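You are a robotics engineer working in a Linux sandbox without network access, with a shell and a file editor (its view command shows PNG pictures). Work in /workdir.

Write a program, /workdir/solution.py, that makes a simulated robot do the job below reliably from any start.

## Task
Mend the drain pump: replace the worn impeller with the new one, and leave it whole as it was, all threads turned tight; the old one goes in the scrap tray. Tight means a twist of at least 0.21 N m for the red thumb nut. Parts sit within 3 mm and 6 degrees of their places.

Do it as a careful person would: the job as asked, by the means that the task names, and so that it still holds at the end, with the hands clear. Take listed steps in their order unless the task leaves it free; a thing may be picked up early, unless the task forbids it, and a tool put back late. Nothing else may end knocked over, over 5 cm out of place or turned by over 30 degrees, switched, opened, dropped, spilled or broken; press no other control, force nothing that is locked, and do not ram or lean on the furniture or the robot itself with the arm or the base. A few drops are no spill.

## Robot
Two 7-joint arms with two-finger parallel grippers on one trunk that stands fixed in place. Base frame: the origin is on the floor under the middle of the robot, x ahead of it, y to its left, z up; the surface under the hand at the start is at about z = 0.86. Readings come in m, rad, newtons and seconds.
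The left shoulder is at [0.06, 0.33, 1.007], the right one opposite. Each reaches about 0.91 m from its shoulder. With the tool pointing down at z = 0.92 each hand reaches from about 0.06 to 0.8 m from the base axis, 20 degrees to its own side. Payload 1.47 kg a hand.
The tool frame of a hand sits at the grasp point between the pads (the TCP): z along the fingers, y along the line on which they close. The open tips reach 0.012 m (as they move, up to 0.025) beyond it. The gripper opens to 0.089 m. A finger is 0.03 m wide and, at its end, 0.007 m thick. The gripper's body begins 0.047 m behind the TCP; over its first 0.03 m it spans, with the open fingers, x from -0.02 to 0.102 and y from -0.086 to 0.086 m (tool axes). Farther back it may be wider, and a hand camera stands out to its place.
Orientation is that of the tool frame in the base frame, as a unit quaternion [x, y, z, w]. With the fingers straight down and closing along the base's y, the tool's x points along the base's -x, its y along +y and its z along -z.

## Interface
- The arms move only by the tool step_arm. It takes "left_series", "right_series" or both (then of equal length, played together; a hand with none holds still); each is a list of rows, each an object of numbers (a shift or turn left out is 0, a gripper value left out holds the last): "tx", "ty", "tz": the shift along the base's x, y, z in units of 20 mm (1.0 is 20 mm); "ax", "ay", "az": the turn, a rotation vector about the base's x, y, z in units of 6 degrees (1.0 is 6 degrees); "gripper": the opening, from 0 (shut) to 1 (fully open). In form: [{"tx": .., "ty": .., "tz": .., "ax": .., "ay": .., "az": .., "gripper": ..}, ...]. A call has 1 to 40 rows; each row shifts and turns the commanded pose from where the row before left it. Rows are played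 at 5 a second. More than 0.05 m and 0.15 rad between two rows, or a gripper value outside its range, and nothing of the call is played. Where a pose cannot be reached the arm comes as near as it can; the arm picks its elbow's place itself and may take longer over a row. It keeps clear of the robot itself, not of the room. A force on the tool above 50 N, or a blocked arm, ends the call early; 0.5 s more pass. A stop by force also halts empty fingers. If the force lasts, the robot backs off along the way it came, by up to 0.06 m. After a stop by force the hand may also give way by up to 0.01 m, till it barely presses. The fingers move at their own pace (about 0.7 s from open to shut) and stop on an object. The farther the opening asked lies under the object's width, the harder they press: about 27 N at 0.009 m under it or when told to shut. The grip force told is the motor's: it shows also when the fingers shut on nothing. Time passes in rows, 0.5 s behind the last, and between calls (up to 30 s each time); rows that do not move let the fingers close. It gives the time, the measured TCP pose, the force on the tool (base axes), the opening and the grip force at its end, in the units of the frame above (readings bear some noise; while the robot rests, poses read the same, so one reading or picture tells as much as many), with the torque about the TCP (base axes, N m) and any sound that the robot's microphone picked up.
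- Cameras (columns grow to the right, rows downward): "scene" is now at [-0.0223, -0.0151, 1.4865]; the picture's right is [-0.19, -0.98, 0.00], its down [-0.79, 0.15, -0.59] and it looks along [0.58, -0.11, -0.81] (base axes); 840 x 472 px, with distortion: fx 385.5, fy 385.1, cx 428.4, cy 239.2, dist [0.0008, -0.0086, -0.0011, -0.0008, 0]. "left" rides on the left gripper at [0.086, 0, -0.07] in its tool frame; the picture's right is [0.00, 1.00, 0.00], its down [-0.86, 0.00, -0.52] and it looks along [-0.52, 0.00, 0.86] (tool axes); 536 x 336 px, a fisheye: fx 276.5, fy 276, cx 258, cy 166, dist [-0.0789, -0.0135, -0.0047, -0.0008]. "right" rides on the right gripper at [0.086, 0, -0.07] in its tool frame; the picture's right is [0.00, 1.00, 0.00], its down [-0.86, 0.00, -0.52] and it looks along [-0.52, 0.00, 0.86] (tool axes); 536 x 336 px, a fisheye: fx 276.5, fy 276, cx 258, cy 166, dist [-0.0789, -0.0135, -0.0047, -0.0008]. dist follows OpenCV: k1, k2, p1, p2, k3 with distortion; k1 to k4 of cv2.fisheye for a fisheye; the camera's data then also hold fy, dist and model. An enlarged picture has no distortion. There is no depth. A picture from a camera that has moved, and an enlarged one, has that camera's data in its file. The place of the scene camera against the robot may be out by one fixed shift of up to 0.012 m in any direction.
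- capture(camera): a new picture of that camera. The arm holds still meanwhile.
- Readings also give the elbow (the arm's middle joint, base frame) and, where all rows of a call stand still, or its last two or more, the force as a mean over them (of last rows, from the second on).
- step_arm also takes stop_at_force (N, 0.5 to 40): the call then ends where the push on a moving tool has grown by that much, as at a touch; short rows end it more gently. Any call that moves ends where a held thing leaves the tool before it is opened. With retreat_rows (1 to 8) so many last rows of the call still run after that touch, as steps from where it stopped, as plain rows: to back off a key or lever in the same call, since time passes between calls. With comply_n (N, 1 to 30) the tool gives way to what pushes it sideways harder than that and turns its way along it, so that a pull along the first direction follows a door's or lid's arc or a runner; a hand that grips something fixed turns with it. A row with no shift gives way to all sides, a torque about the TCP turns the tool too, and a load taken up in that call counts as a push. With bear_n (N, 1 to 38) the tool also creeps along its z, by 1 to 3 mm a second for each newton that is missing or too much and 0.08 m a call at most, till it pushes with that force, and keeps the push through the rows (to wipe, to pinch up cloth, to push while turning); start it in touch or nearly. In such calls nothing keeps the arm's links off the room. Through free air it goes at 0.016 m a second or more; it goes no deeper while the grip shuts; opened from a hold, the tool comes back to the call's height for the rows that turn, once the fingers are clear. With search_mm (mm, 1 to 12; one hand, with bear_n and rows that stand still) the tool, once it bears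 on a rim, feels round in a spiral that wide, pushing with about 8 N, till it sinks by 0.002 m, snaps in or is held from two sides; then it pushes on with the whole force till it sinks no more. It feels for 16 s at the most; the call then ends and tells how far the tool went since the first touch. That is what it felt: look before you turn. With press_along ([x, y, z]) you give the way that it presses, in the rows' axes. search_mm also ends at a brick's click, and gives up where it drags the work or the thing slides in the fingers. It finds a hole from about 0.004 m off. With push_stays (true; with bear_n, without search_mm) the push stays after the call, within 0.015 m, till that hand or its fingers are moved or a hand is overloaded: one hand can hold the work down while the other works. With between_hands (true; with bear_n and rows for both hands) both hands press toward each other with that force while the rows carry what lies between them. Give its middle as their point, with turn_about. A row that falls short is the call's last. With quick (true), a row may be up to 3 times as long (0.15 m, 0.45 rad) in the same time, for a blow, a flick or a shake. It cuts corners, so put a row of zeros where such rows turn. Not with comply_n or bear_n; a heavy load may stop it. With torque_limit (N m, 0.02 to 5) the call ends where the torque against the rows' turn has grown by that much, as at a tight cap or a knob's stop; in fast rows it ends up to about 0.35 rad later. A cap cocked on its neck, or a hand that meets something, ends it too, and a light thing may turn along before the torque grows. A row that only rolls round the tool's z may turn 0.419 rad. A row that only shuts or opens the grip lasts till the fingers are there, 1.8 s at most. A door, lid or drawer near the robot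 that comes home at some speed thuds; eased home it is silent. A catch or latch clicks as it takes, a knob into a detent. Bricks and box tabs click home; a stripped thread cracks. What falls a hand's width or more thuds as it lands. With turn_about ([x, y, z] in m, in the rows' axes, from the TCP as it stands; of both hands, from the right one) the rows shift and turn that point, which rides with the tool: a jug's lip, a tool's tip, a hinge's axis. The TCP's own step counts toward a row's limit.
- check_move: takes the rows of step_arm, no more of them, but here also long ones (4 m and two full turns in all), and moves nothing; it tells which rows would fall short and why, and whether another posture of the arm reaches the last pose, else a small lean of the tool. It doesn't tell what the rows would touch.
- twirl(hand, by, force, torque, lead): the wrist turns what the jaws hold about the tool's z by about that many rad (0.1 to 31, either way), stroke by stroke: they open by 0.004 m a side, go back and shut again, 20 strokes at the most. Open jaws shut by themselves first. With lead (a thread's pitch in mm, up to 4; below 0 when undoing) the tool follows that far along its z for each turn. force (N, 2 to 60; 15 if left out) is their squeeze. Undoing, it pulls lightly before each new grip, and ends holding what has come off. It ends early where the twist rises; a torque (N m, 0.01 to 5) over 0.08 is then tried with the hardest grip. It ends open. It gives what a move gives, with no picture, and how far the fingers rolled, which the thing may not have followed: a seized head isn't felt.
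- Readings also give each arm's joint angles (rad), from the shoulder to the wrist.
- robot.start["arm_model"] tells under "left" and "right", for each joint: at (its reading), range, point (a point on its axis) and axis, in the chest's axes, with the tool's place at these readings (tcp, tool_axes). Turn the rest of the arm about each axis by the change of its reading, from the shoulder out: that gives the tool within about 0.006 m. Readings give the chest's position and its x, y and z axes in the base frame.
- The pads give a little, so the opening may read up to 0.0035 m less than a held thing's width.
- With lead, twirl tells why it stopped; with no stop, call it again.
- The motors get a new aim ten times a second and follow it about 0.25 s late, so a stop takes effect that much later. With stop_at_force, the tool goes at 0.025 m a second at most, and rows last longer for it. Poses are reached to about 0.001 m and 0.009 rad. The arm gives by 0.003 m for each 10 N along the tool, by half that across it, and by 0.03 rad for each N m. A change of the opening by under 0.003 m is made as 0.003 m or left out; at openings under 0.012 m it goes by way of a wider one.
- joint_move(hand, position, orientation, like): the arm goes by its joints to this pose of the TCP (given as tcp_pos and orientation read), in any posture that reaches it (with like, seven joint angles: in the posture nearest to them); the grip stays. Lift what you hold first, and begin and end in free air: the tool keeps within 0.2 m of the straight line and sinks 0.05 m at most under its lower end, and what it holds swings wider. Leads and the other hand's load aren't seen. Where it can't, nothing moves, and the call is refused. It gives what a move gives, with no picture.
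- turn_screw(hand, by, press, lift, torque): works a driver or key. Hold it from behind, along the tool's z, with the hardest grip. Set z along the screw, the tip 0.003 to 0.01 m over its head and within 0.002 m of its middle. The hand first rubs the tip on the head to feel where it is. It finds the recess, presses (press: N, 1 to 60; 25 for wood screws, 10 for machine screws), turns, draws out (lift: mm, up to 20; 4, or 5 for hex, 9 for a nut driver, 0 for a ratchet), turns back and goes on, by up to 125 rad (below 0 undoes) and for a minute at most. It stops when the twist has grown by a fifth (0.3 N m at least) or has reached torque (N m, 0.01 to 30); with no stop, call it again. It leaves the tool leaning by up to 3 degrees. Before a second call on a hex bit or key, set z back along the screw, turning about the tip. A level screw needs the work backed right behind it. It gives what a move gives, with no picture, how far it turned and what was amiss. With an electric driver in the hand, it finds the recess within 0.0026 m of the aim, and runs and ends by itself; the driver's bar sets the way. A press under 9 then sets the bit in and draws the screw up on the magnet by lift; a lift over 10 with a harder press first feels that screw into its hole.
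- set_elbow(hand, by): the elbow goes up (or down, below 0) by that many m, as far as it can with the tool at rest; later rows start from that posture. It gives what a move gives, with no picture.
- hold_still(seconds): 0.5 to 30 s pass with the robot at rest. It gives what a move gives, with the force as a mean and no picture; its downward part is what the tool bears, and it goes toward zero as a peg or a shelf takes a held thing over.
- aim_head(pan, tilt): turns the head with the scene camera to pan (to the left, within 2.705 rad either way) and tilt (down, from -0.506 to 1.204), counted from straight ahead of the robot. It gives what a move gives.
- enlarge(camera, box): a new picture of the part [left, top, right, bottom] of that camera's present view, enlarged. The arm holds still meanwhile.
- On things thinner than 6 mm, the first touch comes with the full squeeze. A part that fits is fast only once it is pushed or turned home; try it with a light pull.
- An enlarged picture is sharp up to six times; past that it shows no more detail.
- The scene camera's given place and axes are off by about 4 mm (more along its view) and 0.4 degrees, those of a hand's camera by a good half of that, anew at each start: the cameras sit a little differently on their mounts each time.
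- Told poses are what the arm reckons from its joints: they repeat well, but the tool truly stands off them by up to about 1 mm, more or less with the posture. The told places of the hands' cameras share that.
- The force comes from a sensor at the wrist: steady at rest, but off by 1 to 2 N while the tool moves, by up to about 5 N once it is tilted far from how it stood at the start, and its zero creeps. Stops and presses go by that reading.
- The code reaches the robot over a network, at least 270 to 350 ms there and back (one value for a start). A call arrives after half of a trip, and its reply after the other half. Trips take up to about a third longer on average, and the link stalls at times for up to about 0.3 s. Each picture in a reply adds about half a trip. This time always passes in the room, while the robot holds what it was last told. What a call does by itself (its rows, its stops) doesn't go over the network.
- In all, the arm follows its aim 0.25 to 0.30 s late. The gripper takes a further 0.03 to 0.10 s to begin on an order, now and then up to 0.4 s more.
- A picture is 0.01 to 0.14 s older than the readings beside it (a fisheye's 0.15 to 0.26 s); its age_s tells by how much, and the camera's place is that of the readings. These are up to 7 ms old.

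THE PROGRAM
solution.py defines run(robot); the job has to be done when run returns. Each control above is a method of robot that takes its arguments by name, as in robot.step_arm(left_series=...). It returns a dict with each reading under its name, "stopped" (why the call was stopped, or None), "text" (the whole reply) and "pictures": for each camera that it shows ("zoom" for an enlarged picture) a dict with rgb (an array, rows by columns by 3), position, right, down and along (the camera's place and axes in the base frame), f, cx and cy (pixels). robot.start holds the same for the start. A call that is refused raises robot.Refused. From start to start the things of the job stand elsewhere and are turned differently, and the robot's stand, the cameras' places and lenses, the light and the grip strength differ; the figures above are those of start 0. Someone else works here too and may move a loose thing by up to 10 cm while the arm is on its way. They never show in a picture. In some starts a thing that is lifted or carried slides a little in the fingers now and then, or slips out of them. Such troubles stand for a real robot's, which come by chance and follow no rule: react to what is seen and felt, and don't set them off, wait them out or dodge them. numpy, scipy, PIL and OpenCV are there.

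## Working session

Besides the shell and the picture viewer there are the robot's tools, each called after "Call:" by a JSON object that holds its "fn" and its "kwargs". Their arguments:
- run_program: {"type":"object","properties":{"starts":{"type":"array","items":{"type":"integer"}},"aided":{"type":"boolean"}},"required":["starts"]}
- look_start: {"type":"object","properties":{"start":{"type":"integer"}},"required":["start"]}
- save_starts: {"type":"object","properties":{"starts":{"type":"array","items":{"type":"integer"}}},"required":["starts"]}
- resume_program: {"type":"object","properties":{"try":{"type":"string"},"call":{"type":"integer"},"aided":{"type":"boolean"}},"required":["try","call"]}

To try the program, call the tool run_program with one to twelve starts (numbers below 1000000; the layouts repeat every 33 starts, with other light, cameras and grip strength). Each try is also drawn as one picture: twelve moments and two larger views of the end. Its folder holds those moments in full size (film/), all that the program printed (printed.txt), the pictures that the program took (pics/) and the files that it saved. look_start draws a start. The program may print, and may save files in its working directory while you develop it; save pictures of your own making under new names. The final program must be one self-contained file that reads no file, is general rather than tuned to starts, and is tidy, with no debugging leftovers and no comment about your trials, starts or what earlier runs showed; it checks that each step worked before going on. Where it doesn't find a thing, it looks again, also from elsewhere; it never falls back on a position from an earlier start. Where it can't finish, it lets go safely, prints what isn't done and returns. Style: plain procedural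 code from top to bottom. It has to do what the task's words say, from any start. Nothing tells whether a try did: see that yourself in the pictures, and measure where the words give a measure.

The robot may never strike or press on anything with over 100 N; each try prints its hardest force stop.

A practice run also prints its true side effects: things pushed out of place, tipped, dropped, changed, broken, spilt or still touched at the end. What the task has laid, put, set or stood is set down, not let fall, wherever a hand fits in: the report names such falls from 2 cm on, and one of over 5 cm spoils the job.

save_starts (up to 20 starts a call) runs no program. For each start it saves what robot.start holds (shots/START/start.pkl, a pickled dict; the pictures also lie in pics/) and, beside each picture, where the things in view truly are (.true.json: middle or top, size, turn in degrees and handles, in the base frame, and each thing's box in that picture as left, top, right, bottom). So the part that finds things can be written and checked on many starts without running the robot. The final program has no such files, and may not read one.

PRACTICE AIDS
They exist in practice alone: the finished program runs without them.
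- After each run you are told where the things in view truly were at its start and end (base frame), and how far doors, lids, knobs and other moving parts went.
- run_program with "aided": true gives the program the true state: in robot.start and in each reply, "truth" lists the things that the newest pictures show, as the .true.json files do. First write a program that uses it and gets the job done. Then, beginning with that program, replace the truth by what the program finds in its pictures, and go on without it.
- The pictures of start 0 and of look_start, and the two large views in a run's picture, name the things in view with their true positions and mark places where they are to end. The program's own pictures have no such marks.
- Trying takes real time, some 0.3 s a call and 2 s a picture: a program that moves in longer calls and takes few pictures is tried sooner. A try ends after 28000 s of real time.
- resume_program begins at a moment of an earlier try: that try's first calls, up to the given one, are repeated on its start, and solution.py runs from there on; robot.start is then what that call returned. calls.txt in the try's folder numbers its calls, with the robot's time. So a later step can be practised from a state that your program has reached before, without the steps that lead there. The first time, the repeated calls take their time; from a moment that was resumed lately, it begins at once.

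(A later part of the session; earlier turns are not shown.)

Call:
{"fn": "run_program", "kwargs": {"starts": [216,221,232,246,247,248,252,253,257,259,260,263], "aided": true}}

```text
start 216: the program ran to its end; ended at 1297 s after 615 calls; force stops 0; side effects: none; picture: runs/032_start216/film.png
truly, at the start (base frame, m): drain pump motor middle [0.472, -0.019, 0.934], turned -86.0 degrees; new impeller middle [0.408, 0.148, 0.877], turned 93.0 degrees; pump cover middle [0.461, -0.02, 0.976], turned -86.0 degrees; red thumb nut middle [0.468, 0.033, 0.995], turned -86.0 degrees; red thumb nut middle [0.476, -0.072, 0.995], turned -86.0 degrees; drain scrap top [0.535, 0.16, 0.864], turned 90.0 degrees; spares dish middle [0.408, 0.148, 0.866], turned 93.0 degrees; scrap tray middle [0.535, 0.16, 0.866], turned 90.0 degrees
truly, at the end (base frame, m): drain pump motor middle [0.472, -0.019, 0.934], turned -85.0 degrees; new impeller middle [0.472, -0.019, 0.943], turned 96.0 degrees; pump cover middle [0.462, -0.02, 0.976], turned -85.0 degrees; red thumb nut middle [0.467, 0.034, 0.995], turned -139.0 degrees; red thumb nut middle [0.476, -0.072, 0.995], turned -159.0 degrees; worn impeller middle [0.534, 0.16, 0.877], turned -24.0 degrees; drain scrap top [0.535, 0.16, 0.864], turned 90.0 degrees; pump leaflet middle [0.45, -0.432, 0.993], turned -93.0 degrees
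truly, parts that move: button press ram slides from 0 (shut) to 92 (open) mm: -0 at the start, -0 to -0 on the way, -0 at the end
take off the cover: the cover slipped out of the fingers
take off the cover: the cover slipped out of the fingers
The nuts bear 0.36 and 0.44 N m.

start 221: the program ran to its end; ended at 1163 s after 541 calls; force stops 0; side effects: none; picture: runs/032_start221/film.png
truly, at the start (base frame, m): drain pump motor middle [0.347, -0.166, 0.934], turned -88.0 degrees; new impeller middle [0.354, 0.11, 0.877], turned 105.0 degrees; pump cover middle [0.336, -0.167, 0.976], turned -88.0 degrees; red thumb nut middle [0.345, -0.113, 0.995], turned -88.0 degrees; red thumb nut middle [0.349, -0.219, 0.995], turned -88.0 degrees; drain scrap top [0.489, -0.056, 0.864], turned -79.0 degrees; scrap tray middle [0.489, -0.056, 0.866], turned -79.0 degrees; spares dish middle [0.354, 0.11, 0.866], turned 105.0 degrees; button back middle [0.568, -0.016, 0.862], turned 90.0 degrees; button back middle [0.579, 0.029, 0.862], turned 90.0 degrees; button back middle [0.597, -0.049, 0.862], turned 90.0 degrees; button back middle [0.576, -0.106, 0.862], turned 90.0 degrees; cloth button shell middle [0.622, 0.002, 0.862], turned 90.0 degrees; silver bangle middle [0.6, 0.14, 0.864], turned 90.0 degrees; cloth button shell middle [0.638, 0.048, 0.862], turned 90.0 degrees; cloth button shell middle [0.631, -0.083, 0.862], turned 90.0 degrees
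truly, at the end (base frame, m): drain pump motor middle [0.346, -0.166, 0.934], turned -87.0 degrees; new impeller middle [0.346, -0.166, 0.943], turned 94.0 degrees; pump cover middle [0.336, -0.167, 0.976], turned -87.0 degrees; red thumb nut middle [0.343, -0.113, 0.995], turned -135.0 degrees; red thumb nut middle [0.349, -0.219, 0.995], turned -165.0 degrees; worn impeller middle [0.489, -0.056, 0.877], turned -142.0 degrees; drain scrap top [0.489, -0.056, 0.864], turned -79.0 degrees; pump leaflet middle [0.391, -0.571, 0.993], turned -95.0 degrees; ironing press dial middle [0.519, 0.61, 0.893], turned to 0.0 degrees (shut 0.0, open 150.0)
truly, parts that move: button press ram slides from 0 (shut) to 92 (open) mm: -0 at the start, -0 to -0 on the way, -0 at the end; ironing press dial turns from 0 (shut) to 150 (open) degrees: 0 at the start, 0 to 0 on the way, 0 at the end
The nuts bear 0.40 and 0.43 N m.

start 232: the program ran to its end; ended at 1258 s after 577 calls; force stops 0; side effects: none; picture: runs/032_start232/film.png
truly, at the start (base frame, m): drain pump motor middle [0.385, -0.021, 0.934], turned -98.0 degrees; new impeller middle [0.402, 0.239, 0.877], turned 100.0 degrees; pump cover middle [0.374, -0.02, 0.976], turned -98.0 degrees; red thumb nut middle [0.392, 0.031, 0.995], turned -98.0 degrees; red thumb nut middle [0.378, -0.074, 0.995], turned -98.0 degrees; drain scrap top [0.535, 0.21, 0.864], turned 90.0 degrees; spares dish middle [0.402, 0.239, 0.866], turned 100.0 degrees; pump leaflet middle [0.439, -0.392, 0.993], turned -89.0 degrees; scrap tray middle [0.535, 0.21, 0.866], turned 90.0 degrees
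truly, at the end (base frame, m): drain pump motor middle [0.381, -0.015, 0.934], turned -98.0 degrees; new impeller middle [0.381, -0.014, 0.943], turned -160.0 degrees; lint strainer middle [0.382, -0.014, 0.953], turned -98.0 degrees; pump cover middle [0.371, -0.013, 0.976], turned -98.0 degrees; red thumb nut middle [0.388, 0.038, 0.995], turned 180.0 degrees; red thumb nut middle [0.374, -0.067, 0.995], turned -94.0 degrees; worn impeller middle [0.536, 0.209, 0.877], turned -30.0 degrees; drain scrap top [0.535, 0.21, 0.864], turned 90.0 degrees; pump leaflet middle [0.439, -0.392, 0.993], turned -89.0 degrees
truly, parts that move: button press ram slides from 0 (shut) to 92 (open) mm: -0 at the start, -0 to -0 on the way, -0 at the end
The nuts bear 0.34 and 0.35 N m.

start 246: the program ran to its end; ended at 1270 s after 572 calls; force stops 0; side effects: none; picture: runs/032_start246/film.png
truly, at the start (base frame, m): drain pump motor middle [0.545, -0.082, 0.934], turned -131.0 degrees; new impeller middle [0.453, 0.144, 0.877], turned 101.0 degrees; pump cover middle [0.537, -0.074, 0.976], turned -131.0 degrees; red thumb nut middle [0.58, -0.041, 0.995], turned -131.0 degrees; red thumb nut middle [0.51, -0.122, 0.995], turned -131.0 degrees; drain scrap top [0.585, 0.16, 0.864], turned 90.0 degrees; spares dish middle [0.453, 0.144, 0.866], turned 101.0 degrees; scrap tray middle [0.585, 0.16, 0.866], turned 90.0 degrees; pump leaflet middle [0.5, -0.498, 0.993], turned -83.0 degrees; button back middle [0.668, 0.034, 0.862], turned 90.0 degrees; button back middle [0.679, 0.079, 0.862], turned 90.0 degrees; button back middle [0.676, -0.056, 0.862], turned 90.0 degrees
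truly, at the end (base frame, m): drain pump motor middle [0.545, -0.081, 0.934], turned -131.0 degrees; new impeller middle [0.545, -0.081, 0.943], turned 48.0 degrees; lint strainer middle [0.546, -0.08, 0.953], turned -131.0 degrees; pump cover middle [0.537, -0.074, 0.976], turned -131.0 degrees; red thumb nut middle [0.58, -0.041, 0.995], turned -179.0 degrees; red thumb nut middle [0.51, -0.121, 0.995], turned 163.0 degrees; worn impeller middle [0.585, 0.16, 0.877], turned 156.0 degrees; drain scrap top [0.585, 0.16, 0.864], turned 90.0 degrees; pump leaflet middle [0.5, -0.498, 0.993], turned -83.0 degrees
truly, parts that move: button press ram slides from 0 (shut) to 92 (open) mm: -0 at the start, -0 to -0 on the way, -0 at the end
The nuts bear 0.37 and 0.40 N m.

start 247: the program ran to its end; ended at 1259 s after 601 calls; force stops 0; side effects: none; picture: runs/032_start247/film.png
truly, at the start (base frame, m): drain pump motor middle [0.406, -0.114, 0.934], turned -39.0 degrees; new impeller middle [0.34, 0.137, 0.877], turned 95.0 degrees; pump cover middle [0.399, -0.122, 0.976], turned -39.0 degrees; red thumb nut middle [0.365, -0.08, 0.995], turned -39.0 degrees; red thumb nut middle [0.447, -0.147, 0.995], turned -39.0 degrees; drain scrap top [0.485, 0.11, 0.864], turned 90.0 degrees; pump leaflet middle [0.404, -0.467, 0.993], turned -94.0 degrees; spares dish middle [0.34, 0.137, 0.866], turned 95.0 degrees; button back middle [0.576, -0.106, 0.862], turned 90.0 degrees; scrap tray middle [0.485, 0.11, 0.866], turned 90.0 degrees; button back middle [0.568, -0.016, 0.862], turned 90.0 degrees; button back middle [0.597, -0.049, 0.862], turned 90.0 degrees
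truly, at the end (base frame, m): drain pump motor middle [0.405, -0.114, 0.934], turned -39.0 degrees; new impeller middle [0.405, -0.114, 0.943], turned 141.0 degrees; pump cover middle [0.398, -0.122, 0.976], turned -39.0 degrees; red thumb nut middle [0.364, -0.081, 0.995], turned -87.0 degrees; red thumb nut middle [0.446, -0.148, 0.995], turned 81.0 degrees; worn impeller middle [0.486, 0.109, 0.877], turned 178.0 degrees; drain scrap top [0.485, 0.11, 0.864], turned 90.0 degrees; pump leaflet middle [0.404, -0.467, 0.993], turned -94.0 degrees; ironing press dial middle [0.519, 0.61, 0.893], turned to 0.0 degrees (shut 0.0, open 150.0)
truly, parts that move: ironing press dial turns from 0 (shut) to 150 (open) degrees: 0 at the start, 0 to 0 on the way, 0 at the end; button press ram slides from 0 (shut) to 92 (open) mm: -0 at the start, -0 to -0 on the way, -0 at the end
The nuts bear 0.41 and 0.46 N m.

start 248: the program ran to its end; ended at 1319 s after 608 calls; force stops 0; side effects: none; picture: runs/032_start248/film.png
truly, at the start (base frame, m): drain pump motor middle [0.478, 0.03, 0.934], turned -77.0 degrees; new impeller middle [0.381, 0.233, 0.877], turned 85.0 degrees; pump cover middle [0.467, 0.028, 0.976], turned -77.0 degrees; red thumb nut middle [0.466, 0.082, 0.995], turned -77.0 degrees; red thumb nut middle [0.489, -0.021, 0.995], turned -77.0 degrees; drain scrap top [0.535, 0.21, 0.864], turned 90.0 degrees; spares dish middle [0.381, 0.233, 0.866], turned 85.0 degrees; scrap tray middle [0.535, 0.21, 0.866], turned 90.0 degrees
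truly, at the end (base frame, m): drain pump motor middle [0.477, 0.03, 0.934], turned -78.0 degrees; new impeller middle [0.477, 0.03, 0.943], turned 161.0 degrees; lint strainer middle [0.478, 0.03, 0.953], turned -75.0 degrees; pump cover middle [0.467, 0.027, 0.976], turned -77.0 degrees; red thumb nut middle [0.465, 0.082, 0.995], turned -123.0 degrees; red thumb nut middle [0.488, -0.022, 0.995], turned -146.0 degrees; worn impeller middle [0.536, 0.21, 0.877], turned 170.0 degrees; drain scrap top [0.535, 0.21, 0.864], turned 90.0 degrees; pump leaflet middle [0.439, -0.476, 0.993], turned -85.0 degrees
truly, parts that move: button press ram slides from 0 (shut) to 92 (open) mm: -0 at the start, -0 to -0 on the way, -0 at the end
The nuts bear 0.41 and 0.35 N m.

start 252: the program ran to its end; ended at 538 s after 241 calls; force stops 0; side effects: drain worn on the floor; drain worn was dropped, not set down; picture: runs/032_start252/film.png
truly, at the start (base frame, m): drain pump motor middle [0.455, -0.147, 0.934], turned -87.0 degrees; new impeller middle [0.463, 0.096, 0.877], turned 92.0 degrees; pump cover middle [0.444, -0.148, 0.976], turned -87.0 degrees; red thumb nut middle [0.452, -0.094, 0.995], turned -87.0 degrees; red thumb nut middle [0.458, -0.2, 0.995], turned -87.0 degrees; drain scrap top [0.585, 0.06, 0.864], turned 90.0 degrees; spares dish middle [0.463, 0.096, 0.866], turned 92.0 degrees; scrap tray middle [0.585, 0.06, 0.866], turned 90.0 degrees; silver bangle middle [0.7, 0.09, 0.864], turned 90.0 degrees; button back middle [0.679, -0.021, 0.862], turned 90.0 degrees; folded glasses middle [0.7, 0.23, 0.881], turned -100.0 degrees; button back middle [0.668, -0.066, 0.862], turned 90.0 degrees
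truly, at the end (base frame, m): drain pump motor middle [0.455, -0.147, 0.934], turned -87.0 degrees; new impeller middle [0.463, 0.096, 0.877], turned 92.0 degrees; lint strainer middle [0.548, -0.052, 0.883], turned -56.0 degrees; pump cover middle [0.578, -0.167, 0.898], turned -72.0 degrees; red thumb nut middle [0.468, -0.267, 0.868], turned -166.0 degrees; red thumb nut middle [0.38, -0.251, 0.868], turned 38.0 degrees; worn impeller middle [0.321, -0.307, 0.013], turned -75.0 degrees; drain scrap top [0.585, 0.06, 0.864], turned 90.0 degrees; pump leaflet middle [0.501, -0.552, 0.993], turned -86.0 degrees
truly, parts that move: button press ram slides from 0 (shut) to 92 (open) mm: -0 at the start, -0 to -0 on the way, -0 at the end
put the worn impeller in the tray: there is no free place for the worn impeller
put the worn impeller in the tray: there is no free place for the worn impeller
put the worn impeller in the tray: there is no free place for the worn impeller
put the worn impeller in the tray: there is no free place for the worn impeller
put the worn impeller in the tray: there is no free place for the worn impeller
put the worn impeller in the tray: there is no free place for the worn impeller
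put the worn impeller in the tray: there is no free place for the worn impeller
put the worn impeller in the tray: there is no free place for the worn impeller
Not done: put the worn impeller in the tray; fit the new impeller; put back the strainer; put back the cover; screw on the first nut; screw on the second nut; tighten the nuts
clear the hands: there is no free place for the worn impeller
clear the hands: there is no free place for the worn impeller
clear the hands: there is no free place for the worn impeller
clear the hands: there is no free place for the worn impeller
clear the hands: there is no free place for the worn impeller
clear the hands: there is no free place for the worn impeller
clear the hands: there is no free place for the worn impeller
clear the hands: there is no free place for the worn impeller

start 253: the program ran to its end; ended at 1096 s after 529 calls; force stops 0; side effects: none; picture: runs/032_start253/film.png
truly, at the start (base frame, m): drain pump motor middle [0.411, -0.184, 0.934], turned -112.0 degrees; new impeller middle [0.358, 0.143, 0.877], turned 91.0 degrees; pump cover middle [0.4, -0.18, 0.976], turned -112.0 degrees; red thumb nut middle [0.43, -0.135, 0.995], turned -112.0 degrees; red thumb nut middle [0.391, -0.233, 0.995], turned -112.0 degrees; drain scrap top [0.431, -0.019, 0.864], turned -1.0 degrees; scrap tray middle [0.431, -0.019, 0.866], turned -1.0 degrees; spares dish middle [0.358, 0.143, 0.866], turned 91.0 degrees; button back middle [0.529, -0.021, 0.862], turned 90.0 degrees; button back middle [0.518, -0.066, 0.862], turned 90.0 degrees; silver bangle middle [0.55, 0.09, 0.864], turned 90.0 degrees; button back middle [0.547, -0.099, 0.862], turned 90.0 degrees; cloth button shell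 middle [0.572, -0.048, 0.862], turned 90.0 degrees; cloth button shell middle [0.588, -0.002, 0.862], turned 90.0 degrees; button back middle [0.526, -0.156, 0.862], turned 90.0 degrees; folded glasses middle [0.55, 0.23, 0.881], turned -100.0 degrees
truly, at the end (base frame, m): drain pump motor middle [0.41, -0.183, 0.934], turned -112.0 degrees; new impeller middle [0.41, -0.183, 0.943], turned 70.0 degrees; pump cover middle [0.4, -0.179, 0.976], turned -112.0 degrees; red thumb nut middle [0.429, -0.134, 0.995], turned -164.0 degrees; red thumb nut middle [0.39, -0.232, 0.995], turned -171.0 degrees; worn impeller middle [0.431, -0.019, 0.877], turned -134.0 degrees; drain scrap top [0.431, -0.019, 0.864], turned -1.0 degrees; pump leaflet middle [0.335, -0.608, 0.993], turned -88.0 degrees; ironing press dial middle [0.469, 0.56, 0.893], turned to 0.0 degrees (shut 0.0, open 150.0); measuring jug middle [0.58, -0.61, 0.932], turned -120.0 degrees
truly, parts that move: ironing press dial turns from 0 (shut) to 150 (open) degrees: 0 at the start, 0 to 0 on the way, 0 at the end; button press ram slides from 0 (shut) to 92 (open) mm: -0 at the start, -0 to -0 on the way, -0 at the end; ultrasonic cleaner start button slides from 0 (shut) to 3 (open) mm: -0 at the start, -0 to -0 on the way, -0 at the end
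The nuts bear 0.38 and 0.34 N m.

start 257: the program ran to its end; ended at 1104 s after 522 calls; force stops 0; side effects: none; picture: runs/032_start257/film.png
truly, at the start (base frame, m): drain pump motor middle [0.349, -0.19, 0.934], turned -141.0 degrees; new impeller middle [0.296, 0.034, 0.877], turned 65.0 degrees; pump cover middle [0.342, -0.181, 0.976], turned -141.0 degrees; red thumb nut middle [0.39, -0.157, 0.995], turned -141.0 degrees; red thumb nut middle [0.307, -0.223, 0.995], turned -155.0 degrees; drain scrap top [0.435, 0.01, 0.864], turned 90.0 degrees; spares dish middle [0.296, 0.034, 0.866], turned 65.0 degrees; scrap tray middle [0.435, 0.01, 0.866], turned 90.0 degrees; pump leaflet middle [0.34, -0.592, 0.993], turned -81.0 degrees; button back middle [0.529, -0.071, 0.862], turned 90.0 degrees; button back middle [0.518, -0.116, 0.862], turned 90.0 degrees; silver bangle middle [0.55, 0.04, 0.864], turned 90.0 degrees; red thread spool middle [0.58, -0.43, 0.885], turned 90.0 degrees; button back middle [0.547, -0.149, 0.862], turned 90.0 degrees; cloth button shell middle [0.572, -0.098, 0.862], turned 90.0 degrees; cloth button shell middle [0.588, -0.052, 0.862], turned 90.0 degrees
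truly, at the end (base frame, m): drain pump motor middle [0.349, -0.19, 0.934], turned -141.0 degrees; new impeller middle [0.349, -0.19, 0.943], turned -80.0 degrees; pump cover middle [0.343, -0.181, 0.976], turned -141.0 degrees; red thumb nut middle [0.391, -0.157, 0.995], turned -173.0 degrees; red thumb nut middle [0.308, -0.223, 0.995], turned -154.0 degrees; worn impeller middle [0.436, 0.01, 0.877], turned -150.0 degrees; drain scrap top [0.435, 0.01, 0.864], turned 90.0 degrees; pump leaflet middle [0.34, -0.592, 0.993], turned -81.0 degrees; ironing press dial middle [0.469, 0.51, 0.893], turned to 0.0 degrees (shut 0.0, open 150.0)
truly, parts that move: button press ram slides from 0 (shut) to 92 (open) mm: -0 at the start, -0 to -0 on the way, -0 at the end; ironing press dial turns from 0 (shut) to 150 (open) degrees: 0 at the start, 0 to 0 on the way, 0 at the end; ultrasonic cleaner start button slides from 0 (shut) to 3 (open) mm: -0 at the start, -0 to -0 on the way, -0 at the end
The nuts bear 0.38 and 0.37 N m.

start 259: the program ran to its end; ended at 1187 s after 558 calls; force stops 0; side effects: none; picture: runs/032_start259/film.png
truly, at the start (base frame, m): drain pump motor middle [0.469, -0.139, 0.934], turned -97.0 degrees; new impeller middle [0.349, 0.042, 0.877], turned 103.0 degrees; pump cover middle [0.458, -0.138, 0.976], turned -97.0 degrees; red thumb nut middle [0.476, -0.087, 0.995], turned -97.0 degrees; red thumb nut middle [0.462, -0.192, 0.995], turned -97.0 degrees; drain scrap top [0.485, 0.06, 0.864], turned 90.0 degrees; spares dish middle [0.349, 0.042, 0.866], turned 103.0 degrees; scrap tray middle [0.485, 0.06, 0.866], turned 90.0 degrees; silver bangle middle [0.6, 0.09, 0.864], turned 90.0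 degrees; button back middle [0.579, -0.021, 0.862], turned 90.0 degrees; folded glasses middle [0.6, 0.23, 0.881], turned -100.0 degrees; button back middle [0.568, -0.066, 0.862], turned 90.0 degrees; cloth button shell middle [0.638, -0.002, 0.862], turned 90.0 degrees; cloth button shell middle [0.622, -0.048, 0.862], turned 90.0 degrees; button back middle [0.597, -0.099, 0.862], turned 90.0 degrees; ultrasonic cleaner start button middle [0.711, 0.135, 0.898], slid to -0.0 (shut 0.0, open 0.003)
truly, at the end (base frame, m): drain pump motor middle [0.469, -0.139, 0.934], turned -98.0 degrees; new impeller middle [0.469, -0.139, 0.943], turned -38.0 degrees; pump cover middle [0.459, -0.137, 0.976], turned -98.0 degrees; red thumb nut middle [0.476, -0.086, 0.995], turned -137.0 degrees; red thumb nut middle [0.462, -0.191, 0.995], turned -167.0 degrees; worn impeller middle [0.487, 0.06, 0.877], turned -133.0 degrees; drain scrap top [0.485, 0.06, 0.864], turned 90.0 degrees; pump leaflet middle [0.391, -0.618, 0.993], turned -85.0 degrees; ironing press dial middle [0.519, 0.56, 0.893], turned to 0.0 degrees (shut 0.0, open 150.0)
truly, parts that move: ultrasonic cleaner start button slides from 0 (shut) to 3 (open) mm: -0 at the start, -0 to -0 on the way, -0 at the end; ironing press dial turns from 0 (shut) to 150 (open) degrees: 0 at the start, 0 to 0 on the way, 0 at the end; button press ram slides from 0 (shut) to 92 (open) mm: -0 at the start, -0 to -0 on the way, -0 at the end
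fit the new impeller: the new impeller does not sit in its place
The nuts bear 0.39 and 0.38 N m.

start 260: the program ran to its end; ended at 1236 s after 569 calls; force stops 0; side effects: none; picture: runs/032_start260/film.png
truly, at the start (base frame, m): drain pump motor middle [0.394, -0.058, 0.934], turned -93.0 degrees; new impeller middle [0.358, 0.181, 0.877], turned 84.0 degrees; pump cover middle [0.383, -0.057, 0.976], turned -93.0 degrees; red thumb nut middle [0.397, -0.005, 0.995], turned -93.0 degrees; red thumb nut middle [0.392, -0.111, 0.995], turned -93.0 degrees; drain scrap top [0.485, 0.16, 0.864], turned 90.0 degrees; spares dish middle [0.358, 0.181, 0.866], turned 84.0 degrees; scrap tray middle [0.485, 0.16, 0.866], turned 90.0 degrees; button back middle [0.576, -0.056, 0.862], turned 90.0 degrees; button back middle [0.579, 0.079, 0.862], turned 90.0 degrees; silver bangle middle [0.6, 0.19, 0.864], turned 90.0 degrees; button back middle [0.568, 0.034, 0.862], turned 90.0 degrees; empty bobbin middle [0.64, -0.15, 0.866], turned 90.0 degrees; button back middle [0.597, 0.001, 0.862], turned 90.0 degrees; empty bobbin middle [0.64, -0.185, 0.866], turned 90.0 degrees; red thread spool middle [0.63, -0.28, 0.885], turned 90.0 degrees
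truly, at the end (base frame, m): drain pump motor middle [0.397, -0.062, 0.934], turned -97.0 degrees; new impeller middle [0.397, -0.061, 0.943], turned 76.0 degrees; pump cover middle [0.387, -0.06, 0.976], turned -97.0 degrees; red thumb nut middle [0.403, -0.009, 0.995], turned -155.0 degrees; red thumb nut middle [0.391, -0.114, 0.995], turned -159.0 degrees; worn impeller middle [0.485, 0.161, 0.877], turned 163.0 degrees; drain scrap top [0.485, 0.16, 0.864], turned 90.0 degrees; pump leaflet middle [0.404, -0.51, 0.993], turned -95.0 degrees
truly, parts that move: button press ram slides from 0 (shut) to 92 (open) mm: -0 at the start, -0 to -0 on the way, -0 at the end
The nuts bear 0.37 and 0.39 N m.

start 263: the program ran to its end; ended at 1228 s after 577 calls; force stops 0; side effects: none; picture: runs/032_start263/film.png
truly, at the start (base frame, m): drain pump motor middle [0.443, -0.144, 0.934], turned -80.0 degrees; new impeller middle [0.402, 0.22, 0.877], turned 83.0 degrees; pump cover middle [0.432, -0.146, 0.976], turned -80.0 degrees; red thumb nut middle [0.434, -0.092, 0.995], turned -80.0 degrees; red thumb nut middle [0.452, -0.197, 0.995], turned -80.0 degrees; drain scrap top [0.48, 0.066, 0.864], turned 78.0 degrees; scrap tray middle [0.48, 0.066, 0.866], turned 78.0 degrees; spares dish middle [0.402, 0.22, 0.866], turned 83.0 degrees; pump leaflet middle [0.37, -0.528, 0.993], turned -91.0 degrees; button back middle [0.568, 0.034, 0.862], turned 90.0 degrees; button back middle [0.579, 0.079, 0.862], turned 90.0 degrees; button back middle [0.576, -0.056, 0.862], turned 90.0 degrees; button back middle [0.597, 0.001, 0.862], turned 90.0 degrees; cloth button shell middle [0.622, 0.052, 0.862], turned 90.0 degrees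; red thread spool middle [0.63, -0.28, 0.885], turned 90.0 degrees; silver bangle middle [0.6, 0.19, 0.864], turned 90.0 degrees
truly, at the end (base frame, m): drain pump motor middle [0.443, -0.145, 0.934], turned -81.0 degrees; new impeller middle [0.442, -0.145, 0.943], turned 159.0 degrees; lint strainer middle [0.444, -0.145, 0.953], turned -81.0 degrees; pump cover middle [0.432, -0.147, 0.976], turned -81.0 degrees; red thumb nut middle [0.435, -0.093, 0.995], turned -125.0 degrees; red thumb nut middle [0.451, -0.198, 0.995], turned 29.0 degrees; worn impeller middle [0.48, 0.066, 0.877], turned -132.0 degrees; drain scrap top [0.48, 0.066, 0.864], turned 78.0 degrees; pump leaflet middle [0.37, -0.528, 0.993], turned -91.0 degrees
truly, parts that move: button press ram slides from 0 (shut) to 92 (open) mm: -0 at the start, -0 to -0 on the way, -0 at the end
The nuts bear 0.35 and 0.49 N m.
```

```bash
cd /workdir; python dev/sm.py 032 | cut -c1-420 | grep -v "no free place" ; cat dev/p6_space.py
```

```text
032_start216 |0 |1 m0.006 |2 m0.006 |3 
   !take off the cover the cover slipped out of the fingers @check_hold:587
 fallen<18>0.89 fallen<19>0.89 fallen<20>0.89 
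   !take off the cover the cover slipped out of the fingers @check_hold:587
 fallen<21>0.89 fallen<22>0.89 fallen<23>0.89 m0.006 |4 m0.009 |5 m0.009 |6 L12.5 s-0.6 r-0.7 h-1.2 |7 L-0.4 r-0.5 |8 SLID<53> L-0.5 r-0.5 |9 L5.6 |10 L5.9 |11 w0.06 w0.39 w0.17 w0.36 w0.44 w0.36 |end 1296.5 wall=1979
032_start221 |0 |1 |2 |3 |4 |5 |6 L-0.4 r-0.5 |7 L0.2 r0.0 |8 L1.3 r-0.6 |9 L6.1 h4.3 |10 L20.7 s6.3 h1.1 |11 w0.06 w0.45 w0.23 w0.42 w0.43 h1.4 w0.4 |end 1162.8 wall=1869
032_start232 |0 |1 m0.009 |2 m0.009 |3 m0.009 |4 m0.009 |5 m0.009 |6 m0.009 L14.9 s-0.5 r-0.6 |7 L-0.0 r-0.1 |8 L27.5 s-0.7 r-0.9 |9 L15.7 s5.7 h5.3 |10 L20.8 s5.8 h3.0 |11 w0.15 w0.37 w0.3 w0.35 w0.34 |end 1258.1 wall=1884
032_start246 |0 |1 |2 |3 |4 |5 |6 SLID<34> L13.0 s-0.3 r-0.4 |7 L0.2 r-0.0 |8 L1.3 r-0.4 |9 L6.1 |10 L20.5 s6.0 |11 w0.13 w0.42 w0.29 w0.4 w0.37 |end 1270.0 wall=1937
032_start247 |0 |1 m0.009 |2 m0.009 |3 m0.009 |4 |5 m0.013 SLID<29> |6 L14.9 s-0.2 r-0.3 |7 L0.1 r-0.1 |8 L0.0 r-0.1 |9 L20.8 s6.5 |10 L6.7 |11 w0.04 w0.29 w0.28 w0.46 w0.41 h1.2 |end 1258.8 wall=2011
032_start248 |0 |1 |2 |3 |4 |5 |6 L12.8 s-0.5 r-0.6 |7 L6.7 s7.0 r6.9 hold<45>0.49 SLID<46> L14.6 s5.2 r5.2 SLID<49> L-0.9 r-1.1 |8 L1.5 r-0.8 |9 L6.3 |10 L6.0 h5.5 |11 w0.04 w0.44 w0.23 w0.38 w0.35 w0.41 |end 1319.0 wall=1962
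032_start252 |0 |1 m0.003 |2 m0.003 B0.02 m0.003 |3 m0.006 |4 m0.006 |5 m0.003 B0.02 
 
 
 
 
 
 
 
 
 
 
 
 
 
 
 
 |end 537.8 wall=878
032_start253 |0 |1 |2 |3 |4 |5 |6 L-0.3 r-0.5 |7 L-0.3 r-0.6 |8 L1.3 r-0.7 |9 L6.3 h2.7 |10 L6.3 |11 w0.1 w0.37 w0.22 w0.36 w0.34 w0.38 |end 1095.8 wall=1766
032_start257 |0 |1 |2 |3 hold<18>0.35 SLID<19> |4 |5 |6 L11.0 s0.2 r0.1 h1.1 |7 L7.7 s-1.1 r-1.2 |8 L0.3 r0.1 |9 L6.2 |10 glance<54>0.05 L21.3 s6.3 |11 w0.13 w0.36 w0.33 w0.37 w0.38 |end 1103.8 wall=1733
032_start259 |0 |1 |2 |3 |4 |5 |6 L14.3 s2.1 r1.0 h2.7 
   !fit the new impeller the new impeller does not sit in its place @put_in:1321
 h2.6 L13.0 s0.1 r0.0 |7 L0.1 r-0.0 |8 L1.8 r-0.2 |9 L6.6 |10 L6.4 h5.4 |11 w0.1 w0.46 w0.26 w0.34 w0.38 w0.39 h1.4 |end 1186.8 wall=1867
032_start260 |0 |1 |2 |3 |4 |5 |6 L14.6 s-0.6 r-0.6 |7 L-0.2 r-0.2 h-1.1 |8 L-0.1 r-0.3 |9 L6.1 |10 L20.3 s4.6 h5.3 |11 w0.11 w0.4 w0.22 w0.41 w0.39 w0.37 |end 1235.8 wall=1964
032_start263 |0 |1 |2 |3 |4 |5 |6 L11.7 s-0.2 r-0.3 |7 SLID<41> L-0.3 r-0.4 |8 L30.6 SLID<50> L1.4 r0.4 |9 L6.7 |10 L21.2 s6.1 |11 w0.05 w0.39 w0.21 w0.34 w0.49 w0.35 |end 1227.7 wall=1883


# ---------------------------------------------------------------- room on the worktop

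def map_worktop(job, view):
    """From a scene picture: each cell's distance from all that is not bare worktop, from clutter and from tall things."""
    wood, brightness = wood_colour(view, GRID)
    wood &= brightness > ndimage.median_filter(brightness, 11) - 0.3
    pump = job['at']['pump'][:2, 3]
    shares = wood[:, abs(GRID[0, :, 1] - pump[1] - 0.1) < 0.4].mean(1)
    job['front'] = GRID[(shares < 0.08) & (GRID[:, 0, 0] < pump[0]), 0, 0].max(initial=GRID[0, 0, 0])
    wood &= GRID[..., 0] > job['front']
    if not wood.any():
        raise RuntimeError('the worktop is not to be seen')
    labels = ndimage.label(wood)[0]
    wood = labels == np.bincount(labels[wood]).argmax()
    labels = ndimage.label(~wood, np.ones((3, 3)))[0]
    wood |= np.bincount(labels.ravel())[labels] < 3
    on_top = GRID[..., 0] > job['front'] + 0.028
    known = hidden(GRID.reshape(-1, 3), view['pose'][:3, 3], pump_part(job)['shape'], job['at']['pump'])
    known = ndimage.binary_dilation(known.reshape(wood.shape), iterations=4)
    job['behind the pump'] = known & on_top
    for name in loose_things(job):
        known |= cells_within(job['at'][name][:2, 3], 0.08)
    clutter = ~wood & on_top & ~known
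    job['bare'] = distances_from(~(wood & on_top))
    job['clutter'] = distances_from(clutter)
    job['tall'] = distances_from(ndimage.binary_opening(clutter, np.ones((9, 9))))


def cells_within(xy, radius):
    return np.linalg.norm(GRID[..., :2] - xy, axis=2) < radius


def distances_from(cells):
    return ndimage.distance_transform_edt(~cells) * CELL if cells.any() else np.ones(cells.shape)


def on_map(chart, xy):
    cells = np.round((np.asarray(xy) - GRID[0, 0, :2]) / CELL).astype(int)
    cells = np.clip(cells, 0, np.array(chart.shape) - 1)
    return chart[cells[..., 0], cells[..., 1]]


def loose_things(job):
    """The known things that lie about: not the pump, nor what is in it, in a hand or lost."""
    held = job['held']['name'] if job['held'] else None
    return [name for name in job['at'] if name not in ('pump', held, *job['fitted'], *job['lost'])]


def obstacles(job):
    """The known things as upright cylinders: middle, radius and top."""
    pump = job['at']['pump']
    discs = [(pump[:2, 3], 0.062, TABLE + 0.154), (pump[:2, 3], 0.013, TABLE + 0.154)]
    for side in (-1, 1):
        discs.append((apply(pump, [side * STUD, 0, 0])[:2], 0.004, TABLE + 0.148))
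        discs += [(apply(pump, [side * 0.055, y, 0])[:2], 0.035, TABLE + 0.006) for y in (-0.03, 0.03)]
    for name in loose_things(job):
        discs.append((job['at'][name][:2, 3], PARTS[name]['radius'], job['at'][name][2, 3] + PARTS[name]['height']))
    return discs


def clearance(job, xy, z, yaws, opening):
    """For each place and yaw, how far the gripper keeps from things, other than those that it stands right over."""
    half = opening / 2
    x, y, height = np.array([(x, side * y, z + height) for side in (-1, 1) for x, y, height in (
        (-0.016, half + 0.01, -0.025), (0.016, half + 0.01, -0.025), (0, half + 0.01, -0.025),
        (-0.016, half + 0.036, 0.012), (0.016, half + 0.036, 0.012), (0, half + 0.036, 0.012),
        (-0.02, half + 0.052, 0.04), (0.02, half + 0.052, 0.04), (0, half + 0.052, 0.04), (-0.04, 0.02, 0.045),
        (0.06, 0.025, 0.045), (0.08, 0.025, 0.045), (0.104, 0.022, 0.045))]).T
    cos, sin = np.cos(yaws)[:, None], np.sin(yaws)[:, None]
    xy = np.asarray(xy)[..., None, None, :]
    points = xy + np.stack([cos * x - sin * y, sin * x + cos * y], -1)
    room = np.where(height < TALL, on_map(job['tall'], points) - 0.01, 1.0)
    room = np.where(height < TABLE + 0.055, np.minimum(room, on_map(job['clutter'], points) + 0.004), room)
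    for middle, radius, top in obstacles(job):
        apart = np.maximum(np.linalg.norm(points - middle, axis=-1) - radius, 2 * (height - top))
        room = np.where(np.linalg.norm(xy - middle, axis=-1) > radius, np.minimum(room, apart), room)
    return room.min(-1)


def arm_room(job, hand, xy, z):
    """For each place, how far the wrist and the forearm, which rises toward the shoulder, keep from tall things."""
    back = SHOULDER[hand][:2] - xy
    back /= np.linalg.norm(back, axis=-1, keepdims=True)
    room = np.ones(np.shape(xy)[:-1])
    for distance in np.arange(0, 0.3, 0.03):
        if z + 0.19 + 0.3 * max(0, distance - 0.09) < TALL:
            room = np.minimum(room, on_map(job['tall'], xy + distance * back) - 0.06 - 0.1 * distance)
    return room


def choose_yaw(job, hand, xy, z, opening, prefer, period=0.0):
    """The hand's yaw, in steps of a period, that has room for the gripper or else the most, and is near the one preferred."""
    yaws = prefer + np.arange(-math.pi, math.pi - 1e-6, period or math.pi / 18)
    yaws = yaws[abs(wrap(yaws - bearing(hand, xy))) < 2.2]
    room = clearance(job, xy, z, yaws, opening)
    return yaws[(np.minimum(room, 0.018) - 0.002 * abs(yaws - prefer)).argmax()]


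def free_arc(job, name):
    """The widest range of yaws through which the right hand can roll at a nut."""
    seat = seat_of(job, name)[:3, 3]
    yaws = bearing('right', seat) + np.linspace(-2.3, 2.3, 47)
    room = clearance(job, seat[:2], seat[2] + PARTS[name]['hold'], yaws, PARTS[name]['opening'])
    labels = ndimage.label(room > min(0.012, np.median(room) - 1e-4))[0]
    arc = yaws[labels == np.bincount(labels[labels > 0]).argmax()]
    if len(arc) < 6 or np.median(room) < -0.005:
        raise RuntimeError('there is no room to turn the nut')
    return arc[0], arc[-1]


def carry_height(name):
    """The TCP's height at which a part in the hand clears the studs."""
    return max(TRAVEL, TABLE + 0.17 + PARTS[name]['hold'])


def footprint(name):
    """The radius of bare worktop that a part and the fingers round it need."""
    return min(max(PARTS[name]['radius'], 0.028), 0.05)


def hand_for(job, name, wanted='right'):
    """The wanted hand, if it reaches a thing, or else the one that comes nearer."""
    xy = job['at'][name][:2, 3]
    return wanted if reaches(wanted, xy, TRAVEL + 0.01) else max(SHOULDER, key=lambda hand: spare_reach(hand, xy, TRAVEL))


def room_for(job, name, places):
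    """At each place, how much room a part and the gripper would have. Some parts have to suit both hands."""
    part = PARTS[name]
    room = np.minimum(on_map(job['bare'], places) - footprint(name), on_map(job['tall'], places) - part['radius'] - 0.005)
    for middle, radius, top in obstacles(job):
        own = max(footprint(name), part['radius'] * (top > TABLE + 0.013))
        room = np.minimum(room, np.linalg.norm(places - middle, axis=1) - radius - own)
    for hand in SHOULDER if 'impeller' in name or job['working'] == 'left' else ['right']:
        yaws = bearing(hand, job['at']['pump'][:2, 3]) + np.linspace(-1.6, 1.6, 9)
        room = np.minimum(room, clearance(job, places, TABLE + part['hold'], yaws, part['opening']).max(1) + 0.004)
        room = np.minimum(room, spare_reach(hand, places, carry_height(name) + 0.005))
        room = np.minimum(room, arm_room(job, hand, places, TABLE + part['hold']))
    for share in (0.25, 0.5, 0.75):
        on_the_way = places + share * (job['at']['pump'][:2, 3] - places)
        room = np.minimum(room, on_map(job['tall'], on_the_way) - max(part['radius'], 0.04))
    return room


def choose_spot(job, name):
    """A bare place for a part near the pump that leaves places for the parts still to come out."""
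    later = []
    if 'worn impeller' in job['fitted']:
        later = [other for other in NUTS + ('cover', 'strainer') if other in job['fitted']]
        later += ['worn impeller'] * ('left' in (hand_for(job, 'tray'), hand_for(job, 'new impeller')))
    places = GRID[::2, ::2, :2].reshape(-1, 2)
    places = places[(on_map(job['bare'], places) > 0.025) & (np.linalg.norm(places - job['at']['pump'][:2, 3], axis=1) < 0.36)]
    cost = np.linalg.norm(places - job['at']['pump'][:2, 3], axis=1) + 2 * np.maximum(0, job['front'] + 0.1 - places[:, 0])
    rooms = {other: room_for(job, other, places) for other in [name] + later}
    chance = np.random.default_rng(0)
    for names in (sorted(rooms, key=lambda other: -PARTS[other]['radius']), [name]):
        for margin in (0.021, 0.017, 0.013, 0.009, 0.006, 0.003):
            for trial in range(100):
                spots = {}
                for part in names:
                    free = rooms[part] > margin
                    for other, spot in spots.items():
                        first, second = sorted((part, other), key=list(rooms).index)
                        apart = PARTS[first]['radius'] + max(PARTS[second]['radius'], 0.028)
                        free &= np.linalg.norm(places - spot, axis=1) > apart + margin
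                    if not free.any():
                        break
                    spots[part] = places[free][(cost + places @ chance.normal(0, trial / 20, 2))[free].argmin()]
                else:
                    log('spots', margin, trial, {n: np.round(p, 3).tolist() for n, p in spots.items()})  #D
                    job['plan'] = spots  #D
                    return spots[name]
    raise RuntimeError(f'there is no free place for the {name}')
```

View /workdir/runs/032_start252/film.png

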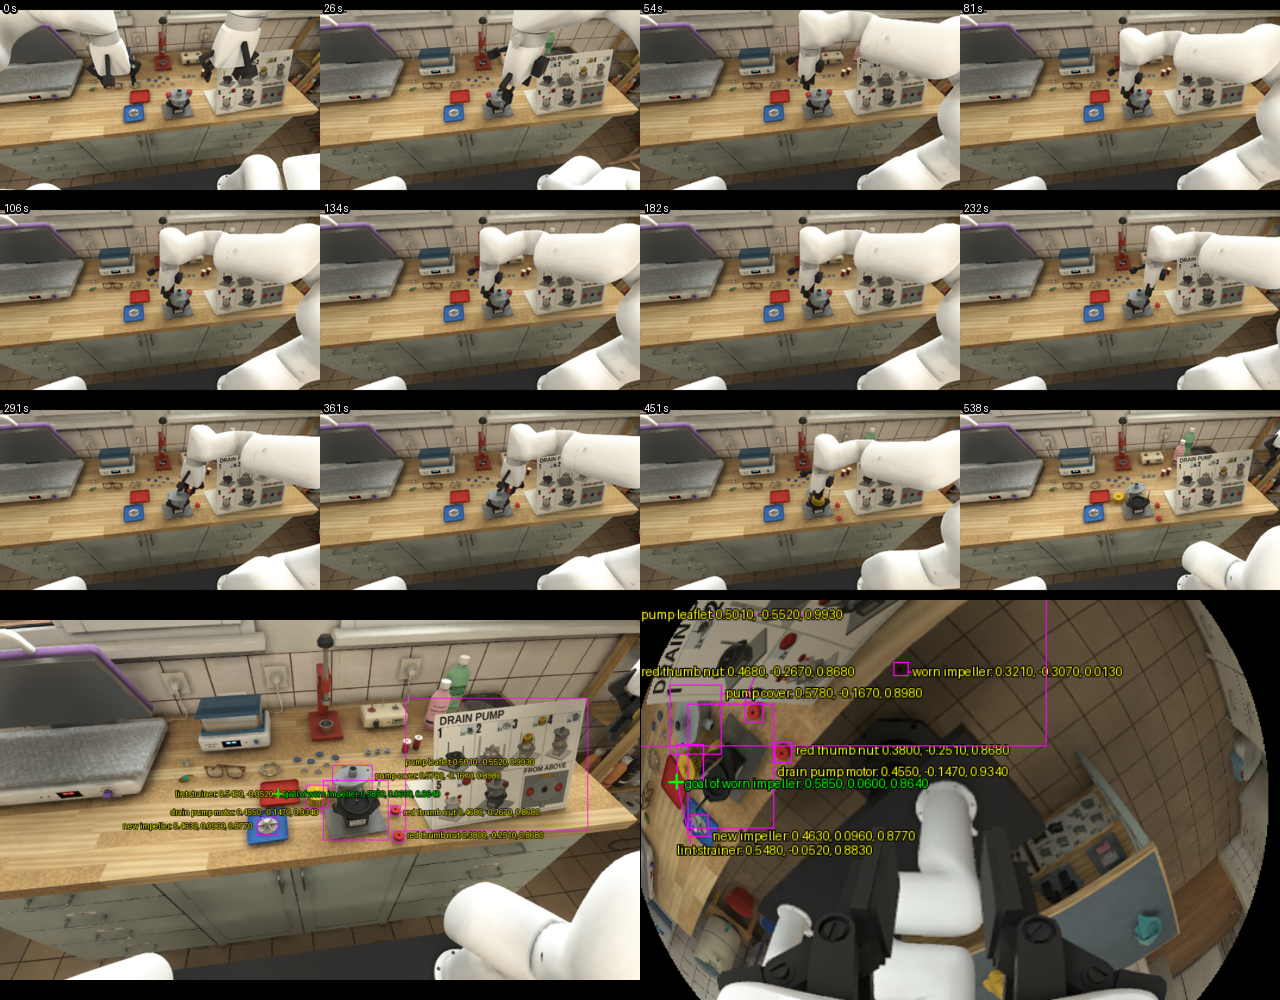

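```bash
cd /workdir; grep -n "^spots\|^bare\|=====\|^set down" runs/032_start252/log.txt | cut -c1-260; sed -n '/step 5/,$p' runs/032_start252/log.txt | grep -v TROUBLE | tail -22 | cut -c1-170; cat dev/maps.py | head -50; ls runs/032_start252/pics | tail -8
```

```text
1:===== step 0 find the things calls=0 t=None wall=0
24:===== step 1 take off the first nut calls=19 t=47.3 wall=62
95:spots 0.003 0 {'cover': [0.58, -0.108], 'strainer': [0.564, -0.212], 'worn impeller': [0.196, -0.148], 'first nut': [0.468, -0.268], 'second nut': [0.364, -0.236]}
97:bare 0.079 0.04 0.028
103:set down first nut [ 0.4683 -0.2675  0.8609]
106:===== step 2 take off the second nut calls=96 t=222.3 wall=387
176:spots 0.003 0 {'cover': [0.58, -0.108], 'strainer': [0.564, -0.212], 'worn impeller': [0.196, -0.148], 'second nut': [0.364, -0.236]}
178:bare 0.02 0.04 0.028
179:spots 0.003 0 {'cover': [0.58, -0.108], 'strainer': [0.564, -0.212], 'worn impeller': [0.196, -0.148], 'second nut': [0.38, -0.252]}
181:bare 0.064 0.037 0.028
187:set down second nut [ 0.3801 -0.2521  0.861 ]
190:===== step 3 take off the cover calls=174 t=401.5 wall=704
201:spots 0.006 0 {'cover': [0.588, -0.164], 'strainer': [0.548, -0.052], 'worn impeller': [0.196, -0.14]}
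203:bare 1.0 0.06 0.05
209:set down cover [ 0.5883 -0.1638  0.8601]
212:===== step 4 take off the strainer calls=191 t=437.9 wall=752
224:spots 0.006 0 {'strainer': [0.548, -0.052], 'worn impeller': [0.196, -0.14]}
226:bare 0.052 0.047 0.034
232:set down strainer [ 0.5484 -0.0521  0.86  ]
235:===== step 5 put the worn impeller in the tray calls=209 t=473.0 wall=793
247:spots 0.003 0 {'worn impeller': [0.196, -0.148]}
249:bare 0.02 0.033 0.028
287:===== end calls=241 t=537.8 wall=878
  [221] t=497 r n=1 p=[196.9, -148.1, 1090.5] yaw=83.1 e=[1.2, 0.3, 0.5] F=[-0.3, 0.4, 0.1] T=[-0.06, -0.05, 0.0] g=14.1 {'stop_at_force': 12} 
  [222] t=498 r n=1 p=[196.8, -148.1, 1090.4] yaw=83.1 e=[-0.1, 0.0, -0.1] F=[-0.3, 0.1, 0.1] T=[0.0, -0.06, 0.0] g=14.1 {'stop_at_force': 12} 
  [223] t=500 r n=1 p=[196.8, -148.1, 1090.4] yaw=83.1 e=[0.0, 0.0, 0.0] F=[-0.3, 0.1, 0.3] T=[0.0, -0.05, -0.01] g=14.1 {'stop_at_force': 12} 
  [224] t=502 r n=1 p=[196.9, -148.1, 1090.4] yaw=83.1 e=[0.1, 0.0, 0.0] F=[-0.4, 0.2, 0.3] T=[-0.02, -0.07, -0.01] g=14.1 {'stop_at_force': 12} 
  [225] t=503 r n=1 p=[196.8, -148.1, 1090.4] yaw=83.1 e=[-0.1, 0.0, 0.0] F=[-0.3, 0.3, 0.3] T=[-0.02, -0.06, -0.01] g=14.1 {'stop_at_force': 12} 
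  [226] t=504 r n=1 p=[196.8, -148.1, 1090.4] yaw=83.1 e=[0.0, 0.0, 0.0] F=[-0.1, 0.4, 0.0] T=[-0.05, -0.02, 0.0] g=14.1 {'stop_at_force': 12} 
  [227] t=506 r n=1 p=[196.8, -148.1, 1090.4] yaw=83.1 e=[0.0, 0.0, 0.0] F=[-0.1, 0.2, 0.2] T=[-0.03, -0.02, -0.01] g=14.1 {'stop_at_force': 12} 
  [228] t=508 r n=1 p=[196.8, -148.1, 1090.4] yaw=83.1 e=[0.0, 0.0, 0.0] F=[-0.2, 0.2, 0.5] T=[-0.02, -0.03, 0.0] g=14.1 {'stop_at_force': 12} 
  [229] t=509 r n=1 p=[196.9, -148.1, 1090.4] yaw=83.1 e=[0.1, 0.0, 0.0] F=[-0.4, 0.3, 0.0] T=[-0.04, -0.07, -0.01] g=14.1 {'stop_at_force': 12} 
  [230] t=511 r n=1 p=[196.9, -148.1, 1090.4] yaw=83.1 e=[0.0, 0.0, 0.0] F=[-0.1, 0.3, 0.1] T=[-0.04, -0.02, -0.01] g=14.1 {'stop_at_force': 12} 
  [231] t=512 r n=1 p=[196.8, -148.1, 1090.4] yaw=83.1 e=[-0.1, 0.0, 0.0] F=[-0.4, 0.2, 0.2] T=[-0.03, -0.06, -0.01] g=14.1 {'stop_at_force': 12} 
  [232] t=514 r n=1 p=[196.8, -148.1, 1090.4] yaw=83.1 e=[0.0, 0.0, 0.0] F=[-0.4, -0.1, 0.4] T=[0.02, -0.07, -0.01] g=14.1 {'stop_at_force': 12} 
  [233] t=515 r n=1 p=[196.8, -148.1, 1090.4] yaw=83.1 e=[0.0, 0.0, 0.0] F=[-0.4, 0.3, 0.4] T=[-0.04, -0.06, -0.01] g=14.1 {'stop_at_force': 12} 
  [234] t=517 r n=1 p=[196.8, -148.1, 1090.4] yaw=83.1 e=[0.0, 0.0, 0.0] F=[-0.4, 0.1, 0.4] T=[0.0, -0.06, 0.0] g=14.1 {'stop_at_force': 12} 
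  [235] t=518 r n=1 p=[196.9, -148.1, 1090.4] yaw=83.1 e=[0.1, 0.0, 0.0] F=[-0.3, 0.0, 0.3] T=[0.0, -0.05, -0.01] g=14.1 {'stop_at_force': 12} 
  [236] t=520 r n=1 p=[196.8, -148.1, 1090.4] yaw=83.1 e=[-0.1, 0.0, 0.0] F=[-0.2, 0.1, 0.2] T=[-0.01, -0.04, -0.01] g=14.1 {'stop_at_force': 12} 
  [237] t=529 r n=40 p=[196.5, -148.2, 890.6] yaw=83.1 e=[-0.3, -0.1, -1.4] F=[-0.1, 0.5, 0.2] T=[-0.05, -0.03, 0.0] g=14.1 {'stop_at_force': 3} 
  [238] t=530 r n=2 p=[196.6, -148.3, 890.8] yaw=83.1 e=[-0.0, -0.1, -0.4] F=[-0.4, 0.4, 0.5] T=[-0.04, -0.07, 0.0] g=31.9  
  [239] t=532 r n=3 p=[196.4, -148.5, 920.9] yaw=83.1 e=[-0.2, -0.3, -0.3] F=[-0.3, 0.4, 0.0] T=[-0.06, -0.05, 0.0] g=31.9  
  [240] t=535 r n=11 p=[270.2, -147.8, 1199.4] yaw=40.9 e=[0.2, 0.6, -0.6] F=[-0.2, 0.9, 0.3] T=[-0.12, -0.04, 0.0] g=31.9  
  [241] t=538 r n=10 p=[280.6, -520.2, 1249.4] yaw=-40.9 e=[0.6, -0.2, -0.6] F=[-0.6, 0.9, 0.6] T=[-0.13, -0.08, 0.0] g=31.9  
===== end calls=241 t=537.8 wall=878
from vt import *
import pickle
for f in ('p5_motion','p6_space','p7_look'): exec(open(f'/workdir/dev/{f}.py').read())
def chart(job,spots={}):
    b=np.array(job['bare'],float); t=np.array(job['tall'],float)
    im=np.zeros(b.shape+(3,),np.uint8); im[b>0]=(90,130,170); im[t==0]=(0,0,160)
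    R=reaches('right',GRID[...,:2],1.1); L=reaches('left',GRID[...,:2],1.1)
    im[R^ndimage.binary_erosion(R)]=(0,255,0); im[L^ndimage.binary_erosion(L)]=(255,100,0)
    im=cv2.resize(im[::-1,::-1],None,fx=2,fy=2,interpolation=cv2.INTER_NEAREST)
    px=lambda p:(int((.7-p[1])/CELL*2),int((.9-p[0])/CELL*2))
    for n,p in job['at'].items(): cv2.circle(im,px(p[:2,3]),int(PARTS[n]['radius']/CELL*2),(255,255,255),1)
    for n,p in spots.items(): cv2.circle(im,px(p),int(PARTS[n]['radius']/CELL*2),(0,255,255),2)
    return im
if __name__=='__main__':
    ims=[]
    for d in sys.argv[1:]:
        job=pickle.load(open(f'/workdir/runs/{d}/state3.pkl','rb'))['job']
        sc=cv2.imread(sorted(glob.glob(f'/workdir/runs/{d}/pics/*scene.png'))[1]); sc=cv2.resize(sc,(712,400))
        ims.append(np.hstack([chart(job,job['spots']),sc]))
    cv2.imwrite('/workdir/tmp/a.png',np.vstack(ims))
242_right.json
242_right.png
245_zoom.json
245_zoom.png
252_zoom.json
252_zoom.png
261_right.json
261_right.png
```

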